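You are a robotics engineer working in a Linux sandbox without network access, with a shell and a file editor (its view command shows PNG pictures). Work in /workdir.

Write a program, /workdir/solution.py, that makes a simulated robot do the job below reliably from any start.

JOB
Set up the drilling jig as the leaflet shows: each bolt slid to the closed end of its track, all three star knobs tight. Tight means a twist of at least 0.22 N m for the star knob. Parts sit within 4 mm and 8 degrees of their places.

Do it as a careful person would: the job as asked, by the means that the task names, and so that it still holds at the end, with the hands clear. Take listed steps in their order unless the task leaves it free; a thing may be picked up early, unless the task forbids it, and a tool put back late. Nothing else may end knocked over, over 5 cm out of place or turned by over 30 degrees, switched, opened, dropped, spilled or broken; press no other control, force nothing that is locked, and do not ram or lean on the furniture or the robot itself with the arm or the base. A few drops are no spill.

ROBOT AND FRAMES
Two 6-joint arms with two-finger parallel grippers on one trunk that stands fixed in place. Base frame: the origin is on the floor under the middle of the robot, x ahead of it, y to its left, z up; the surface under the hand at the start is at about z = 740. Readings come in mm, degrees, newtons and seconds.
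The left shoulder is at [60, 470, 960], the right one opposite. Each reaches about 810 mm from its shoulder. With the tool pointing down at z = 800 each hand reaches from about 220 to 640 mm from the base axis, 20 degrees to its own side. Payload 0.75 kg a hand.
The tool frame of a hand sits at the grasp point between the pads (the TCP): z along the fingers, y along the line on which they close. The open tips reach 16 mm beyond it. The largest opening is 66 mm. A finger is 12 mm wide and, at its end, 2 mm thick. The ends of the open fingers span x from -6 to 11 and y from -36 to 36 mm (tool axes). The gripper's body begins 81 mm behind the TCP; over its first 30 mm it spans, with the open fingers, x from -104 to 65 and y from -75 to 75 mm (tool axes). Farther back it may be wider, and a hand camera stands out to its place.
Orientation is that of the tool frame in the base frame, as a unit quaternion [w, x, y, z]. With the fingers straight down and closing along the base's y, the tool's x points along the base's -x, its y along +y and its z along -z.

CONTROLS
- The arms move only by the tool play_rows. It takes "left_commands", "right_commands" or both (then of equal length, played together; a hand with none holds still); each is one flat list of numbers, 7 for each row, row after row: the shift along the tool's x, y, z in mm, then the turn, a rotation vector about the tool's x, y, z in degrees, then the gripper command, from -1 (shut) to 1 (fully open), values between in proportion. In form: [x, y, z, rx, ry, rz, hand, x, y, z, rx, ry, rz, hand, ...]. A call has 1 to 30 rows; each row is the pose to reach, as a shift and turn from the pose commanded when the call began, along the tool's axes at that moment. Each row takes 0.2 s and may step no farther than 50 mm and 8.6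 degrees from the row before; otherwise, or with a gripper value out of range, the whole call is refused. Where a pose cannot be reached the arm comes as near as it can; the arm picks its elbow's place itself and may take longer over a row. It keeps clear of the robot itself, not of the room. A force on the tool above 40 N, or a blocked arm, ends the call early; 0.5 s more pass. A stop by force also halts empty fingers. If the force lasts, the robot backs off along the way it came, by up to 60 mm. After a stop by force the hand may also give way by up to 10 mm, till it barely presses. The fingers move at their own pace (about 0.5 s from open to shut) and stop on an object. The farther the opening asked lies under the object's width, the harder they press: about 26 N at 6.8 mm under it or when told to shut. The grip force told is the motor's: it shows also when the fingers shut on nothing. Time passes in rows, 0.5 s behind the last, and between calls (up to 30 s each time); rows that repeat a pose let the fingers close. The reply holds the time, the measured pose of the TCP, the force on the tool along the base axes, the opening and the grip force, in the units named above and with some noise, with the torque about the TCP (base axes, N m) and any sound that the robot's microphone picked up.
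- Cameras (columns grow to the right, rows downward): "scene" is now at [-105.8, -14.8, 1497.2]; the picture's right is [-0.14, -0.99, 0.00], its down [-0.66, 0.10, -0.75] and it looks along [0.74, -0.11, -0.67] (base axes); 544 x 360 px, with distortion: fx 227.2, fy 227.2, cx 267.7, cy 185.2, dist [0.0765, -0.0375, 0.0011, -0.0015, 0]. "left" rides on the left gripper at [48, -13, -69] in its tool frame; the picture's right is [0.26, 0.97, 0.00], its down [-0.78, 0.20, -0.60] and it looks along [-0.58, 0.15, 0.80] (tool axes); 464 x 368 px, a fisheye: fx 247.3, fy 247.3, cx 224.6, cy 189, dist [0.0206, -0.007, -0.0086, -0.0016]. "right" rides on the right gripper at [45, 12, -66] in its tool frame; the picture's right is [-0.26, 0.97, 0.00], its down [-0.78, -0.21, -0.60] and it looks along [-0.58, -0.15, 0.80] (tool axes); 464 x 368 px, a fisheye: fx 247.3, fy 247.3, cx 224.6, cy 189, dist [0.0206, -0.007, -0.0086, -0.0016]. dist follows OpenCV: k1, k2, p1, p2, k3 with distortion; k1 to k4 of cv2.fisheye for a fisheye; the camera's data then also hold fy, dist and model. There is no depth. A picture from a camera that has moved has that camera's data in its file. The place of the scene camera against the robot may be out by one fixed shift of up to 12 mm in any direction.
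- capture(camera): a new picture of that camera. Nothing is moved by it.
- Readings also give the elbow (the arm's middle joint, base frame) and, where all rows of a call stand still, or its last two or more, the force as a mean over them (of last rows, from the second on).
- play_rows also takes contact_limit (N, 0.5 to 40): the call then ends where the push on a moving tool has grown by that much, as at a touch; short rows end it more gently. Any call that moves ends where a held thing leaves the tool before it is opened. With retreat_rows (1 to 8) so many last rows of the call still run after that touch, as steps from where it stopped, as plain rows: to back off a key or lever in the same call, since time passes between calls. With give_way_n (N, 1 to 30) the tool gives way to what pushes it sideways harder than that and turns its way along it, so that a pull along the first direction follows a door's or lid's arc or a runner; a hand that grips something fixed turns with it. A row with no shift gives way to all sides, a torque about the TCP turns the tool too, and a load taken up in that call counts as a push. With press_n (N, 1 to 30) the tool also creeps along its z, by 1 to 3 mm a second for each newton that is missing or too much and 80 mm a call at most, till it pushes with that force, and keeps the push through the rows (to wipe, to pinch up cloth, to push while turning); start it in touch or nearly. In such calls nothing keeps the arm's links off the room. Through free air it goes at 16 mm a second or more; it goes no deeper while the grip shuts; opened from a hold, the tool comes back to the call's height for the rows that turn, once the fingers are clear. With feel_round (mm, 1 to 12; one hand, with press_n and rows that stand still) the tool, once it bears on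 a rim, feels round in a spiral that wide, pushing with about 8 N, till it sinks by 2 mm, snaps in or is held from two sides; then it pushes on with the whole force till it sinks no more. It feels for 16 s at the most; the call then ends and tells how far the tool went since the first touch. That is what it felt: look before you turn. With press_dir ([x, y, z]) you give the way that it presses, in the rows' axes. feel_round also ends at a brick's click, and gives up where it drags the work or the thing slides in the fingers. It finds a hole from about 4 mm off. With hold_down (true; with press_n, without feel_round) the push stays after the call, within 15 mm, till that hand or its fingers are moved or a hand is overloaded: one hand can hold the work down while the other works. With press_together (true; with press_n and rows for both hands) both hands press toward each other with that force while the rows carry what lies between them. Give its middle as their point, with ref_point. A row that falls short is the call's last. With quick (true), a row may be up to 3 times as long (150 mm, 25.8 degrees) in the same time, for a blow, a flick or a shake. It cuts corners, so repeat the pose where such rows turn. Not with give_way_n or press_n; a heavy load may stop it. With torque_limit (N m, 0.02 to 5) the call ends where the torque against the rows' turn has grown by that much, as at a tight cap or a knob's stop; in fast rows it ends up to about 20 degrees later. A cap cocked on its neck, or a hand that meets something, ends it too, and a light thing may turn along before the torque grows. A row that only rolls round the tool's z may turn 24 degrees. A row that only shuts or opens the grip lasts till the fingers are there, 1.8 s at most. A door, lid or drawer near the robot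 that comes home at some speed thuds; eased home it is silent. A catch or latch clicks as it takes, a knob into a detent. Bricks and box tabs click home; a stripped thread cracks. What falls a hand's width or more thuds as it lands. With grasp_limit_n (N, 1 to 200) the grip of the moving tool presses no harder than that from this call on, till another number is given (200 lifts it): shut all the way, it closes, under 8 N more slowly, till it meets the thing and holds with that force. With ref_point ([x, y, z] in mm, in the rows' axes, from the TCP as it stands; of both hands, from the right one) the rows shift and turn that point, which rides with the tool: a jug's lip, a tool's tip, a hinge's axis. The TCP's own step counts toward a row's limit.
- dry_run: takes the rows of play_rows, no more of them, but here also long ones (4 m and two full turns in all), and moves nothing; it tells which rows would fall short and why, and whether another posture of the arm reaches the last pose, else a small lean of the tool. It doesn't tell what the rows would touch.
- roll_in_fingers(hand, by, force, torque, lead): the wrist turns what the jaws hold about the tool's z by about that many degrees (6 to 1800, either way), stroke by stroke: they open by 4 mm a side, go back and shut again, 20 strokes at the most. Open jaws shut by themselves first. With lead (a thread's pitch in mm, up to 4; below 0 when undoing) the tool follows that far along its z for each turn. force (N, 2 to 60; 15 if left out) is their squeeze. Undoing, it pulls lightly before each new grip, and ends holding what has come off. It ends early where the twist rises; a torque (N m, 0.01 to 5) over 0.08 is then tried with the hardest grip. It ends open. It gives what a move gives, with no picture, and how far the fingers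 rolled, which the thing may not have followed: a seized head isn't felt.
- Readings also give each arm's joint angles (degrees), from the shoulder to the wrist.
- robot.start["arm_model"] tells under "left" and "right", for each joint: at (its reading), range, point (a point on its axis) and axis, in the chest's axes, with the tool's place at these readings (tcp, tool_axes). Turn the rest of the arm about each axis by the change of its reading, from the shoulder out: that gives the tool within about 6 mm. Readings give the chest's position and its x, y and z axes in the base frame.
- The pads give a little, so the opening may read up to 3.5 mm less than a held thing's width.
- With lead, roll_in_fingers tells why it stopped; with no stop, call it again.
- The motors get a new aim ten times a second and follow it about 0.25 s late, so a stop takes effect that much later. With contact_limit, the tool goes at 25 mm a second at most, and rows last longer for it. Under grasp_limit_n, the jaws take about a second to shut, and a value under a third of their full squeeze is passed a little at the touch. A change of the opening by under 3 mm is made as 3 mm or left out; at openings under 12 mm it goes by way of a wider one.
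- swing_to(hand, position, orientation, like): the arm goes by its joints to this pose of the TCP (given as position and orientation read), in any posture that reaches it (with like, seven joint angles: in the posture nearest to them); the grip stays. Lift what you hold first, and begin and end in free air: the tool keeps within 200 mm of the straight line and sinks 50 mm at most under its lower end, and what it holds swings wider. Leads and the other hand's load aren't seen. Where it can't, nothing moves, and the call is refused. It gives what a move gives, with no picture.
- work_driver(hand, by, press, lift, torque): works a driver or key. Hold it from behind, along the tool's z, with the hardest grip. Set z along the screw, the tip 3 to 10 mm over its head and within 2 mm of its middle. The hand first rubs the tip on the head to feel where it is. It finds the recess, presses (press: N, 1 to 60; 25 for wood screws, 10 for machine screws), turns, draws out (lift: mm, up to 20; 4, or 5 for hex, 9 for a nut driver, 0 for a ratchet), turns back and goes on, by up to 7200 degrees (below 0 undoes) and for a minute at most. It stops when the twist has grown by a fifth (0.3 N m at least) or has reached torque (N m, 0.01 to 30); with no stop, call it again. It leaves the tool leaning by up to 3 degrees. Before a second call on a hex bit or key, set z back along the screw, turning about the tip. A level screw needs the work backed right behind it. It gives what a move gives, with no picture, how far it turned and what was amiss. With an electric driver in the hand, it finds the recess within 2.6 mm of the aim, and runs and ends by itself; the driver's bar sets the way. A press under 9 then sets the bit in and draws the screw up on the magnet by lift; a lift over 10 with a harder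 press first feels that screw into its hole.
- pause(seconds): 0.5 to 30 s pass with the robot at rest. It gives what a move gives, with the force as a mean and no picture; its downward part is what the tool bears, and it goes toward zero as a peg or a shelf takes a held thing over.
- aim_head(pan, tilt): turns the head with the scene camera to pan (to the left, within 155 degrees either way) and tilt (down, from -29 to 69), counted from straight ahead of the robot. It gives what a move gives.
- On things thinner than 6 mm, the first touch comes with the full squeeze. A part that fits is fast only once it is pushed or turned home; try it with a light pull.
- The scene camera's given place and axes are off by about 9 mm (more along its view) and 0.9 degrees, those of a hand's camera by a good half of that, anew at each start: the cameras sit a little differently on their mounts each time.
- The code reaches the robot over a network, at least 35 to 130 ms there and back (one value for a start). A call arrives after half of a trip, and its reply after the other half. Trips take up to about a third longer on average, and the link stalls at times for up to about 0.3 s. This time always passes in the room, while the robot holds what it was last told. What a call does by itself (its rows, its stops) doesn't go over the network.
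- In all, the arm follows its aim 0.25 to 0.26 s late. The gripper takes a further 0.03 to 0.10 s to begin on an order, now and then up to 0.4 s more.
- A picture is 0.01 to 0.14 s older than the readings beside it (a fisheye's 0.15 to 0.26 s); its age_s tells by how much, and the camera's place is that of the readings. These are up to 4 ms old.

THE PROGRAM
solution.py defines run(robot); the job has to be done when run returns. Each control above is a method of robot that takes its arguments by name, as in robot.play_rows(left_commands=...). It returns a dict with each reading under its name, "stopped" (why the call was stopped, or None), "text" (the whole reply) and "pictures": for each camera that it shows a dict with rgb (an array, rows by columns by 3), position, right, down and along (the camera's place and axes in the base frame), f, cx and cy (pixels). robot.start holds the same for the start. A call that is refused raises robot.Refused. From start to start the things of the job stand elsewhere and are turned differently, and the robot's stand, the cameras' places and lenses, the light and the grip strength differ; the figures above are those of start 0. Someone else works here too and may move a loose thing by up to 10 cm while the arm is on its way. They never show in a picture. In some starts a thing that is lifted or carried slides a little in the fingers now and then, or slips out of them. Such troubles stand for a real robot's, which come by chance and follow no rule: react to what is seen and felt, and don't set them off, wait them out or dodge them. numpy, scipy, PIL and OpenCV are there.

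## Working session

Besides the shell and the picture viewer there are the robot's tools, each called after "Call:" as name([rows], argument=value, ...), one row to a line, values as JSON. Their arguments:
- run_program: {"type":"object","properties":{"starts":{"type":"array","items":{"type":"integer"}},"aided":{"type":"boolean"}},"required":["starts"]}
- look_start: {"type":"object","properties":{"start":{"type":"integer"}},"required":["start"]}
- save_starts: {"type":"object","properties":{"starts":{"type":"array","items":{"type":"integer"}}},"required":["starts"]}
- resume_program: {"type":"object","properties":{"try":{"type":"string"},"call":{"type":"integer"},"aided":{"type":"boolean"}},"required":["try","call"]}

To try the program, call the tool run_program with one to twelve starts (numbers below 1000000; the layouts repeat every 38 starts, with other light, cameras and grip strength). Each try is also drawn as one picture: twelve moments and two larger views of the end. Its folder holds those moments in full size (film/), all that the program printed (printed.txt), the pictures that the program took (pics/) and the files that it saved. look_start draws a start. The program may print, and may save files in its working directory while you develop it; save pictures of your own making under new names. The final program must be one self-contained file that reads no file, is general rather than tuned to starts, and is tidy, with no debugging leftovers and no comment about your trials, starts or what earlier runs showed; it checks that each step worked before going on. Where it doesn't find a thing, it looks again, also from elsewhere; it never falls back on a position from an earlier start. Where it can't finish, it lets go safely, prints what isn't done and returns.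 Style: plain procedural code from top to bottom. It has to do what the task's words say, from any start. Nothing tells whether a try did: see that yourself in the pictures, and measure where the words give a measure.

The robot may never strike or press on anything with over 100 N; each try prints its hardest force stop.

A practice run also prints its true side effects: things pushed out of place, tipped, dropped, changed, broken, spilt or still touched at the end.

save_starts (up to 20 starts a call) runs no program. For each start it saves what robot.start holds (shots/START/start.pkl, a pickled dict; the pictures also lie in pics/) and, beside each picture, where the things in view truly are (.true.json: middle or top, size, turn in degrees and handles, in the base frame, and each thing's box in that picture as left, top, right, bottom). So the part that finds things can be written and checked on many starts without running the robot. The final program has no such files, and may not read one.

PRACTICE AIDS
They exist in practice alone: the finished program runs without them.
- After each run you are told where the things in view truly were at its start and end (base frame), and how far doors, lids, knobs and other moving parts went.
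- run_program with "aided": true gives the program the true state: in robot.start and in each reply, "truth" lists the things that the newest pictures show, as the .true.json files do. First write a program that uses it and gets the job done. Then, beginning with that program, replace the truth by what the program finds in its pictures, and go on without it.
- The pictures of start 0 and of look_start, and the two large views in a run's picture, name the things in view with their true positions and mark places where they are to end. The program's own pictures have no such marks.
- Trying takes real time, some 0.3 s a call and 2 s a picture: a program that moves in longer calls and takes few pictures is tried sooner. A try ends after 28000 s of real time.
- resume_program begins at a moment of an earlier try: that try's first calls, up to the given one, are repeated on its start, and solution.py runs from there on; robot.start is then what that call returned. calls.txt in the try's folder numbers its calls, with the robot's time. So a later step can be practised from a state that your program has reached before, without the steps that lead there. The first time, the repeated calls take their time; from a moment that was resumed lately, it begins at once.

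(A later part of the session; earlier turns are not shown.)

Call:
run_program(starts=[123,125,135,138,139,141,115,124,116,120,130,133], aided=true)

```text
start 123: the program ran to its end; ended at 1202 s after 753 calls; force stops 0; side effects: none; picture: runs/044_start123/film.png
truly, at the start (base frame, mm): jig base middle [452.0, -85.0, 753.0], turned -92.0 degrees; backing insert middle [481.0, -478.0, 753.0], turned -117.0 degrees; jig fence middle [504.0, -320.0, 765.0], turned 176.0 degrees; fence stop middle [604.0, -464.0, 756.0], turned -3.0 degrees; track bolt middle [393.0, 235.0, 760.0], turned -92.0 degrees; track bolt middle [523.0, 192.0, 769.0], turned -180.0 degrees; track bolt middle [594.0, 170.0, 769.0], turned -94.0 degrees; star knob middle [449.0, 220.0, 767.0], turned -172.0 degrees; star knob middle [523.0, 249.0, 767.0], turned 86.0 degrees; star knob middle [598.0, 244.0, 767.0], turned 86.0 degrees; knob board middle [521.0, 212.0, 744.0], turned -94.0 degrees; fence board middle [501.0, -370.0, 761.0], turned -94.0 degrees
truly, at the end (base frame, mm): jig base middle [383.0, -17.0, 753.0], turned -96.0 degrees; backing insert middle [339.0, -32.0, 760.0], turned 174.0 degrees; jig fence middle [430.0, -21.0, 782.0], turned -97.0 degrees; fence stop middle [403.0, 21.0, 792.0], turned -97.0 degrees; star knob middle [461.0, 75.0, 802.0], turned -19.0 degrees; star knob middle [440.0, -124.0, 802.0], turned 100.0 degrees; star knob middle [410.0, 21.0, 834.0], turned -69.0 degrees; fence board middle [501.0, -370.0, 761.0], turned -94.0 degrees; knob board middle [521.0, 212.0, 744.0], turned -94.0 degrees
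The jig is set up.

start 125: the program ran to its end; ended at 1284 s after 765 calls; force stops 0; side effects: none; picture: runs/044_start125/film.png
truly, at the start (base frame, mm): jig base middle [485.0, -57.0, 753.0], turned 124.0 degrees; backing insert middle [429.0, -480.0, 754.0], turned -166.0 degrees; jig fence middle [510.0, -308.0, 765.0], turned -178.0 degrees; fence stop middle [508.0, -443.0, 760.0], turned 60.0 degrees; track bolt middle [392.0, 184.0, 760.0], turned -13.0 degrees; track bolt middle [515.0, 173.0, 769.0], turned -90.0 degrees; track bolt middle [590.0, 173.0, 769.0], turned -90.0 degrees; star knob middle [447.0, 218.0, 767.0], turned 125.0 degrees; star knob middle [521.0, 268.0, 767.0], turned 37.0 degrees; star knob middle [590.0, 248.0, 767.0], turned 90.0 degrees; fence board middle [488.0, -370.0, 761.0], turned -84.0 degrees
truly, at the end (base frame, mm): jig base middle [403.0, -76.0, 753.0], turned 97.0 degrees; backing insert middle [442.0, -51.0, 760.0], turned -83.0 degrees; jig fence middle [355.0, -81.0, 782.0], turned 97.0 degrees; fence stop middle [392.0, -116.0, 792.0], turned 96.0 degrees; star knob middle [386.0, -117.0, 834.0], turned 61.0 degrees; star knob middle [323.0, 15.0, 802.0], turned -61.0 degrees; star knob middle [349.0, -183.0, 802.0], turned 119.0 degrees; fence board middle [488.0, -370.0, 761.0], turned -84.0 degrees; knob board middle [515.0, 210.0, 744.0], turned -90.0 degrees
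The jig is set up.

start 135: the program ran to its end; ended at 1273 s after 771 calls; force stops 0; side effects: none; picture: runs/044_start135/film.png
truly, at the start (base frame, mm): jig base middle [508.0, -3.0, 753.0], turned 4.0 degrees; backing insert middle [474.0, -413.0, 745.0], turned -120.0 degrees; jig fence middle [479.0, -242.0, 765.0], turned 24.0 degrees; fence stop middle [601.0, -375.0, 756.0], turned -16.0 degrees; track bolt middle [440.0, 273.0, 769.0], turned -90.0 degrees; track bolt middle [484.0, 266.0, 769.0], turned 133.0 degrees; track bolt middle [590.0, 273.0, 769.0], turned -90.0 degrees; star knob middle [440.0, 371.0, 767.0], turned -63.0 degrees; star knob middle [515.0, 348.0, 767.0], turned 90.0 degrees; star knob middle [588.0, 376.0, 767.0], turned -148.0 degrees; knob board middle [515.0, 310.0, 744.0], turned -90.0 degrees; fence board middle [500.0, -270.0, 761.0], turned -90.0 degrees
truly, at the end (base frame, mm): jig base middle [367.0, 61.0, 753.0], turned 72.0 degrees; backing insert middle [412.0, 66.0, 762.0], turned 162.0 degrees; jig fence middle [321.0, 77.0, 781.0], turned 72.0 degrees; fence stop middle [339.0, 29.0, 791.0], turned 71.0 degrees; star knob middle [332.0, 30.0, 834.0], turned 29.0 degrees; star knob middle [270.0, -13.0, 800.0], turned 126.0 degrees; star knob middle [333.0, 177.0, 803.0], turned -19.0 degrees; knob board middle [515.0, 310.0, 744.0], turned -90.0 degrees; fence board middle [500.0, -270.0, 761.0], turned -90.0 degrees
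The jig is set up.

start 138: the program ran to its end; ended at 1329 s after 822 calls; force stops 0; side effects: none; picture: runs/044_start138/film.png
truly, at the start (base frame, mm): jig base middle [499.0, 25.0, 753.0], turned -109.0 degrees; backing insert middle [426.0, -411.0, 745.0], turned 100.0 degrees; jig fence middle [476.0, -229.0, 765.0], turned 4.0 degrees; fence stop middle [491.0, -353.0, 760.0], turned 70.0 degrees; track bolt middle [364.0, 314.0, 748.0], turned 84.0 degrees; track bolt middle [515.0, 273.0, 769.0], turned -90.0 degrees; track bolt middle [576.0, 265.0, 769.0], turned 118.0 degrees; star knob middle [440.0, 348.0, 767.0], turned 90.0 degrees; star knob middle [515.0, 348.0, 767.0], turned 90.0 degrees; star knob middle [605.0, 467.0, 758.0], turned 81.0 degrees; knob board middle [515.0, 310.0, 744.0], turned -90.0 degrees; fence board middle [500.0, -270.0, 761.0], turned -90.0 degrees
truly, at the end (base frame, mm): jig base middle [406.0, 51.0, 753.0], turned -113.0 degrees; backing insert middle [359.0, 49.0, 760.0], turned 67.0 degrees; jig fence middle [450.0, 33.0, 782.0], turned -113.0 degrees; fence stop middle [437.0, 82.0, 792.0], turned -113.0 degrees; star knob middle [507.0, 117.0, 802.0], turned 1.0 degrees; star knob middle [430.0, -67.0, 802.0], turned -145.0 degrees; star knob middle [442.0, 79.0, 834.0], turned 86.0 degrees; knob board middle [515.0, 310.0, 744.0], turned -90.0 degrees; fence board middle [500.0, -270.0, 761.0], turned -90.0 degrees
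Trouble: the right arm was stopped (stopped in row 21 (right hand): the held thing left the tool; the commanded pose is now the measured one)
The jig is set up.

start 139: the program ran to its end; ended at 1366 s after 855 calls; force stops 0; side effects: none; picture: runs/044_start139/film.png
truly, at the start (base frame, mm): jig base middle [503.0, -39.0, 753.0], turned 160.0 degrees; backing insert middle [419.0, -473.0, 753.0], turned 7.0 degrees; jig fence middle [485.0, -319.0, 765.0], turned 176.0 degrees; fence stop middle [380.0, -398.0, 760.0], turned 98.0 degrees; track bolt middle [448.0, 168.0, 769.0], turned -91.0 degrees; track bolt middle [542.0, 182.0, 769.0], turned 10.0 degrees; track bolt middle [598.0, 164.0, 769.0], turned -91.0 degrees; star knob middle [447.0, 230.0, 767.0], turned -28.0 degrees; star knob middle [561.0, 244.0, 767.0], turned -129.0 degrees; star knob middle [632.0, 288.0, 758.0], turned -108.0 degrees; knob board middle [524.0, 203.0, 744.0], turned -91.0 degrees
truly, at the end (base frame, mm): jig base middle [394.0, -77.0, 753.0], turned 98.0 degrees; backing insert middle [433.0, -51.0, 760.0], turned 98.0 degrees; jig fence middle [346.0, -83.0, 782.0], turned 98.0 degrees; fence stop middle [384.0, -118.0, 792.0], turned 98.0 degrees; star knob middle [341.0, -186.0, 802.0], turned 4.0 degrees; star knob middle [312.0, 12.0, 802.0], turned 83.0 degrees; star knob middle [378.0, -119.0, 834.0], turned -115.0 degrees; fence board middle [482.0, -370.0, 761.0], turned -94.0 degrees; knob board middle [524.0, 203.0, 744.0], turned -91.0 degrees
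Trouble: the right arm was stopped (stopped in row 30 (right hand): the held thing left the tool; the commanded pose is now the measured one)
Trouble: the right arm was stopped (stopped in row 1 (right hand): the held thing left the tool; the commanded pose is now the measured one)
The jig is set up.

start 141: the program ran to its end; ended at 1265 s after 823 calls; force stops 0; side effects: none; picture: runs/044_start141/film.png
truly, at the start (base frame, mm): jig base middle [506.0, 74.0, 753.0], turned -75.0 degrees; backing insert middle [406.0, -300.0, 754.0], turned 109.0 degrees; jig fence middle [530.0, -176.0, 765.0], turned -172.0 degrees; fence stop middle [566.0, -340.0, 756.0], turned 15.0 degrees; track bolt middle [440.0, 323.0, 769.0], turned -90.0 degrees; track bolt middle [542.0, 314.0, 769.0], turned -166.0 degrees; track bolt middle [590.0, 323.0, 769.0], turned -90.0 degrees; star knob middle [456.0, 368.0, 767.0], turned -172.0 degrees; star knob middle [515.0, 398.0, 767.0], turned 90.0 degrees; star knob middle [591.0, 423.0, 767.0], turned 74.0 degrees; fence board middle [500.0, -220.0, 761.0], turned -90.0 degrees; knob board middle [515.0, 360.0, 744.0], turned -90.0 degrees
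truly, at the end (base frame, mm): jig base middle [411.0, 84.0, 753.0], turned -109.0 degrees; backing insert middle [365.0, 79.0, 760.0], turned 161.0 degrees; jig fence middle [457.0, 69.0, 782.0], turned -110.0 degrees; fence stop middle [439.0, 117.0, 792.0], turned -112.0 degrees; star knob middle [446.0, 115.0, 834.0], turned 94.0 degrees; star knob middle [508.0, 156.0, 802.0], turned -88.0 degrees; star knob middle [443.0, -33.0, 802.0], turned 94.0 degrees; knob board middle [515.0, 360.0, 744.0], turned -90.0 degrees; fence board middle [500.0, -220.0, 761.0], turned -90.0 degrees
The jig is set up.

start 115: the program ran to its end; ended at 1196 s after 726 calls; force stops 0; side effects: none; picture: runs/044_start115/film.png
truly, at the start (base frame, mm): jig base middle [555.0, 80.0, 753.0], turned -90.0 degrees; backing insert middle [445.0, -380.0, 745.0], turned 4.0 degrees; jig fence middle [500.0, -169.0, 765.0], turned 180.0 degrees; fence stop middle [516.0, -296.0, 760.0], turned 159.0 degrees; track bolt middle [411.0, 339.0, 769.0], turned -32.0 degrees; track bolt middle [456.0, 385.0, 769.0], turned 44.0 degrees; track bolt middle [590.0, 322.0, 769.0], turned -90.0 degrees; star knob middle [442.0, 292.0, 767.0], turned 83.0 degrees; star knob middle [515.0, 398.0, 767.0], turned 90.0 degrees; star knob middle [574.0, 396.0, 767.0], turned 67.0 degrees; knob board middle [515.0, 360.0, 744.0], turned -90.0 degrees; fence board middle [500.0, -220.0, 761.0], turned -90.0 degrees
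truly, at the end (base frame, mm): jig base middle [408.0, 84.0, 753.0], turned -114.0 degrees; backing insert middle [362.0, 83.0, 760.0], turned 156.0 degrees; jig fence middle [451.0, 65.0, 782.0], turned -113.0 degrees; fence stop middle [437.0, 114.0, 792.0], turned -115.0 degrees; star knob middle [510.0, 149.0, 802.0], turned 61.0 degrees; star knob middle [430.0, -35.0, 802.0], turned 94.0 degrees; star knob middle [442.0, 110.0, 834.0], turned 28.0 degrees; knob board middle [515.0, 360.0, 744.0], turned -90.0 degrees; fence board middle [500.0, -220.0, 761.0], turned -90.0 degrees
Trouble: the right arm was stopped (stopped in row 5 (right hand): the held thing left the tool; the commanded pose is now the measured one)
The jig is set up.

start 124: the program ran to its end; ended at 1290 s after 806 calls; force stops 0; side effects: none; picture: runs/044_start124/film.png
truly, at the start (base frame, mm): jig base middle [511.0, -37.0, 753.0], turned 180.0 degrees; backing insert middle [392.0, -375.0, 753.0], turned 70.0 degrees; jig fence middle [500.0, -219.0, 765.0], turned -180.0 degrees; fence stop middle [600.0, -406.0, 751.0], turned -41.0 degrees; track bolt middle [455.0, 264.0, 769.0], turned 14.0 degrees; track bolt middle [515.0, 273.0, 769.0], turned -90.0 degrees; track bolt middle [590.0, 289.0, 769.0], turned 68.0 degrees; star knob middle [391.0, 369.0, 758.0], turned -1.0 degrees; star knob middle [512.0, 358.0, 767.0], turned -142.0 degrees; star knob middle [590.0, 363.0, 767.0], turned -4.0 degrees; knob board middle [515.0, 310.0, 744.0], turned -90.0 degrees; fence board middle [500.0, -270.0, 761.0], turned -90.0 degrees
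truly, at the end (base frame, mm): jig base middle [391.0, 62.0, 753.0], turned -124.0 degrees; backing insert middle [346.0, 69.0, 760.0], turned -34.0 degrees; jig fence middle [431.0, 35.0, 782.0], turned -124.0 degrees; fence stop middle [427.0, 86.0, 792.0], turned -126.0 degrees; star knob middle [392.0, -58.0, 802.0], turned -36.0 degrees; star knob middle [503.0, 107.0, 802.0], turned 79.0 degrees; star knob middle [432.0, 82.0, 834.0], turned 136.0 degrees; knob board middle [515.0, 310.0, 744.0], turned -90.0 degrees; fence board middle [500.0, -270.0, 761.0], turned -90.0 degrees
The jig is set up.

start 116: the program ran to its end; ended at 1390 s after 873 calls; force stops 0; side effects: none; picture: runs/044_start116/film.png
truly, at the start (base frame, mm): jig base middle [548.0, -3.0, 753.0], turned 35.0 degrees; backing insert middle [419.0, -440.0, 751.0], turned 123.0 degrees; jig fence middle [550.0, -269.0, 765.0], turned 180.0 degrees; fence stop middle [556.0, -427.0, 755.0], turned -171.0 degrees; track bolt middle [490.0, 222.0, 769.0], turned -90.0 degrees; track bolt middle [565.0, 222.0, 769.0], turned -90.0 degrees; track bolt middle [640.0, 222.0, 769.0], turned -90.0 degrees; star knob middle [407.0, 392.0, 758.0], turned 13.0 degrees; star knob middle [565.0, 298.0, 767.0], turned 90.0 degrees; star knob middle [643.0, 282.0, 767.0], turned -79.0 degrees; knob board middle [565.0, 260.0, 744.0], turned -90.0 degrees; fence board middle [550.0, -320.0, 761.0], turned -90.0 degrees
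truly, at the end (base frame, mm): jig base middle [450.0, -2.0, 753.0], turned 100.0 degrees; backing insert middle [488.0, 24.0, 760.0], turned -170.0 degrees; jig fence middle [403.0, -10.0, 782.0], turned 100.0 degrees; fence stop middle [441.0, -44.0, 792.0], turned 100.0 degrees; track bolt middle [434.0, -45.0, 811.0], turned -176.0 degrees; star knob middle [434.0, -45.0, 834.0], turned 68.0 degrees; star knob middle [366.0, 85.0, 802.0], turned 2.0 degrees; star knob middle [400.0, -112.0, 802.0], turned -71.0 degrees; fence board middle [550.0, -320.0, 761.0], turned -90.0 degrees; knob board middle [565.0, 260.0, 744.0], turned -90.0 degrees
The jig is set up.

start 120: the program ran to its end; ended at 1150 s after 725 calls; force stops 0; side effects: none; picture: runs/044_start120/film.png
truly, at the start (base frame, mm): jig base middle [474.0, 27.0, 753.0], turned 50.0 degrees; backing insert middle [583.0, -403.0, 750.0], turned -46.0 degrees; jig fence middle [500.0, -219.0, 765.0], turned -180.0 degrees; fence stop middle [497.0, -319.0, 760.0], turned -128.0 degrees; track bolt middle [436.0, 296.0, 769.0], turned -113.0 degrees; track bolt middle [515.0, 273.0, 769.0], turned -90.0 degrees; track bolt middle [567.0, 270.0, 769.0], turned 50.0 degrees; star knob middle [455.0, 345.0, 767.0], turned 114.0 degrees; star knob middle [515.0, 348.0, 767.0], turned 90.0 degrees; star knob middle [620.0, 374.0, 767.0], turned 106.0 degrees; fence board middle [500.0, -270.0, 761.0], turned -90.0 degrees; knob board middle [515.0, 310.0, 744.0], turned -90.0 degrees
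truly, at the end (base frame, mm): jig base middle [378.0, 62.0, 753.0], turned 72.0 degrees; backing insert middle [424.0, 68.0, 762.0], turned -18.0 degrees; jig fence middle [332.0, 77.0, 781.0], turned 72.0 degrees; fence stop middle [350.0, 29.0, 791.0], turned 72.0 degrees; star knob middle [343.0, 178.0, 802.0], turned 93.0 degrees; star knob middle [282.0, -13.0, 800.0], turned 36.0 degrees; star knob middle [343.0, 31.0, 834.0], turned -149.0 degrees; knob board middle [515.0, 310.0, 744.0], turned -90.0 degrees; fence board middle [500.0, -270.0, 761.0], turned -90.0 degrees
The jig is set up.

start 130: the program ran to its end; ended at 1203 s after 767 calls; force stops 0; side effects: none; picture: runs/044_start130/film.png
truly, at the start (base frame, mm): jig base middle [514.0, 26.0, 753.0], turned -54.0 degrees; backing insert middle [407.0, -425.0, 745.0], turned 135.0 degrees; jig fence middle [529.0, -229.0, 765.0], turned 6.0 degrees; fence stop middle [519.0, -405.0, 751.0], turned -32.0 degrees; track bolt middle [409.0, 307.0, 769.0], turned 70.0 degrees; track bolt middle [515.0, 273.0, 769.0], turned -90.0 degrees; track bolt middle [600.0, 296.0, 769.0], turned -107.0 degrees; star knob middle [418.0, 394.0, 758.0], turned -98.0 degrees; star knob middle [486.0, 329.0, 767.0], turned -54.0 degrees; star knob middle [590.0, 348.0, 767.0], turned 90.0 degrees; knob board middle [515.0, 310.0, 744.0], turned -90.0 degrees; fence board middle [500.0, -270.0, 761.0], turned -90.0 degrees
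truly, at the end (base frame, mm): jig base middle [375.0, 32.0, 753.0], turned -80.0 degrees; backing insert middle [337.0, 5.0, 760.0], turned 100.0 degrees; jig fence middle [422.0, 40.0, 782.0], turned -80.0 degrees; fence stop middle [384.0, 72.0, 792.0], turned -79.0 degrees; star knob middle [424.0, 142.0, 802.0], turned 148.0 degrees; star knob middle [390.0, 74.0, 834.0], turned -118.0 degrees; star knob middle [459.0, -55.0, 802.0], turned 126.0 degrees; knob board middle [515.0, 310.0, 744.0], turned -90.0 degrees; fence board middle [500.0, -270.0, 761.0], turned -90.0 degrees
The jig is set up.

start 133: the program ran to its end; ended at 1287 s after 776 calls; force stops 0; side effects: none; picture: runs/044_start133/film.png
truly, at the start (base frame, mm): jig base middle [510.0, 10.0, 753.0], turned 99.0 degrees; backing insert middle [624.0, -309.0, 754.0], turned -103.0 degrees; jig fence middle [500.0, -219.0, 765.0], turned 180.0 degrees; fence stop middle [573.0, -405.0, 751.0], turned 60.0 degrees; track bolt middle [372.0, 372.0, 745.0], turned -26.0 degrees; track bolt middle [515.0, 273.0, 769.0], turned -90.0 degrees; track bolt middle [590.0, 273.0, 769.0], turned -90.0 degrees; star knob middle [440.0, 348.0, 767.0], turned 90.0 degrees; star knob middle [502.0, 359.0, 767.0], turned 110.0 degrees; star knob middle [618.0, 379.0, 767.0], turned -104.0 degrees; knob board middle [515.0, 310.0, 744.0], turned -90.0 degrees; fence board middle [500.0, -270.0, 761.0], turned -90.0 degrees
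truly, at the end (base frame, mm): jig base middle [378.0, 88.0, 753.0], turned 78.0 degrees; backing insert middle [423.0, 98.0, 761.0], turned -102.0 degrees; jig fence middle [330.0, 98.0, 781.0], turned 78.0 degrees; fence stop middle [353.0, 53.0, 792.0], turned 77.0 degrees; star knob middle [332.0, 200.0, 803.0], turned -48.0 degrees; star knob middle [346.0, 54.0, 834.0], turned -75.0 degrees; star knob middle [290.0, 4.0, 801.0], turned 40.0 degrees; knob board middle [513.0, 309.0, 744.0], turned -90.0 degrees; fence board middle [500.0, -270.0, 761.0], turned -90.0 degrees
The jig is set up.
```

```bash
cd /workdir && ls && ls runs | tail -30 && for d in runs/044_*; do echo $d; grep "   true" $d/notes.txt | tail -1; done
```

```text
__pycache__
build.py
dev.py
devtail.py
e1.py
e2.py
e3.py
ed.py
edge.py
final.py
geo.py
k.sh
kin.py
lib.py
mod.py
mont.py
n.sh
off.py
pics
runs
shots
solution.py
src
src_037
src_040
src_041
src_042
src_044
start0
t1.py
t10.py
t11.py
t12.py
t13.py
t14.py
t15.py
t16.py
t17.py
t18.py
t19.py
t2.py
t20.py
t21.py
t22.py
t23.py
t24.py
t25.py
t26.py
t27.py
t28.py
t29.py
t3.py
t30.py
t31.py
t32.py
t33.py
t34.py
t35.py
t36.py
t37.py
t38.py
t39.py
t4.py
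t40.py
t41.py
t42.py
t43.py
t44.py
t45.py
t46.py
t47.py
t48.py
t49.py
t5.py
t50.py
t51.py
t52.py
t53.py
t54.py
t55.py
t56.py
t57.py
t58.py
t59.py
t6.py
t60.py
t61.py
t62.py
t63.py
t64.py
t65.py
t66.py
t67.py
t68.py
t7.py
t8.py
t9.py
tab.py
tmp
v.py
w.py
x1.py
x2.py
x3.py
x4.py
x5.py
x6.py
x7.py
x8.py
x9.py
041_start83
041_start88
041_start89
041_start90
041_start93
042_start102
042_start82
042_start84
042_start85
042_start86
042_start87
042_start91
042_start92
042_start94
042_start95
042_start96
042_start98
043_start77
044_start115
044_start116
044_start120
044_start123
044_start124
044_start125
044_start130
044_start133
044_start135
044_start138
044_start139
044_start141
runs/044_start115
[724 1188s]    true insert [ 20 -42  20] -90 0; fence [ 0 47 42] 1 0; stop [-39  14  52] -1 0; bolt [-38  20  71] -95 0; bolt [100  68  39] 175 0; bolt [-101   67   39] 174 0; knob [-101   67   62] 175 0; knob [100  68  62] -152 0; knob [-38  20  94] 142 0;
runs/044_start116
[872 1385s]    true insert [ 19 -42  20] 90 0; fence [ 0 48 42] 0 0; stop [-40  16  52] 0 0; bolt [-100   68   39] 174 0; bolt [100  68  39] 174 0; bolt [-40  23  71] 84 0; knob [-40  23  94] -32 0; knob [100  68  62] -98 0; knob [-100   68   62] -171 0;
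runs/044_start120
[724 1146s]    true insert [ 20 -42  22] -90 1; fence [ 0 48 41] 0 1; stop [-40  16  51] 0 1; bolt [-101   68   37] 174 1; bolt [-40  24  70] 84 1; knob [100  69  62] 21 1; knob [-101   68   60] -36 1; knob [-40  24  94] 139 1;
runs/044_start123
[752 1198s]    true insert [ 20 -42  20] -90 0; fence [-1 47 42] -1 0; stop [-40  16  52] -1 0; bolt [-100   68   39] 175 0; bolt [100  68  39] -6 0; bolt [-41  23  71] -97 0; knob [-100   68   62] 77 0; knob [100  68  62] -164 0; knob [-41  23  94] 27 0;
runs/044_start124
[804 1283s]    true insert [ 19 -41  20] 90 0; fence [ 0 48 42] 0 0; stop [-40  16  52] -2 0; bolt [-40  23  71] -96 0; bolt [-100   68   39] 174 0; bolt [99 68 39] -6 0; knob [99 68 62] 88 0; knob [-100   68   62] -157 0; knob [-40  23  94] -100 0;
runs/044_start125
[764 1280s]    true insert [ 20 -42  20] -180 0; fence [ 1 48 42] 0 0; stop [-38  16  52] -1 0; bolt [-100   67   39] 174 0; bolt [100  68  39] 174 0; bolt [-39  22  71] 84 0; knob [-39  22  94] -36 0; knob [100  68  62] -158 0; knob [-100   67   62] 22 0;
runs/044_start130
[766 1198s]    true insert [ 20 -42  20] -180 0; fence [ 0 48 42] 0 0; stop [-38  16  52] 1 0; bolt [-100   67   39] -6 0; bolt [-39  22  71] -96 0; bolt [100  68  39] -6 0; knob [-100   67   62] -132 0; knob [-39  22  94] -38 0; knob [100  68  62] -154 0;
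runs/044_start133
[775 1282s]    true insert [ 19 -42  21] -180 1; fence [ 0 49 41] 0 1; stop [-39  17  52] -1 1; bolt [-40  24  70] -95 1; bolt [-100   69   37] 174 1; bolt [100  68  39] -6 1; knob [100  68  63] -126 1; knob [-40  24  94] -153 1; knob [-100   69   61] -38 1;
runs/044_start135
[770 1268s]    true insert [ 19 -41  22] 90 1; fence [ 1 49 41] 0 1; stop [-39  17  51] -1 1; bolt [-99  70  37] 174 1; bolt [-40  24  70] 84 1; bolt [100  67  39] 174 1; knob [-40  24  94] -43 1; knob [-100   69   60] 54 1; knob [100  68  63] -91 1;
runs/044_start138
[820 1321s]    true insert [ 20 -42  20] -180 0; fence [-1 48 42] 0 0; stop [-41  16  52] 0 0; bolt [-40  22  71] 84 0; bolt [-100   67   39] -5 0; bolt [99 68 39] -5 0; knob [-100   67   62] 114 0; knob [99 68 62] -32 0; knob [-40  22  94] -161 0;
runs/044_start139
[854 1362s]    true insert [ 20 -42  20] 0 0; fence [ 1 48 42] 0 0; stop [-39  16  52] 0 0; bolt [-101   68   39] 175 0; bolt [100  69  39] 174 0; bolt [-39  22  71] 89 0; knob [-101   68   62] -94 0; knob [100  69  62] -15 0; knob [-39  22  94] 147 0;
runs/044_start141
[821 1258s]    true insert [ 20 -42  20] -90 0; fence [-1 48 42] -1 0; stop [-40  16  52] -3 0; bolt [-100   68   39] 174 0; bolt [100  68  39] -6 0; bolt [-41  23  71] -97 0; knob [-41  23  94] -157 0; knob [-100   68   62] 21 0; knob [100  68  62] -157 0;
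```

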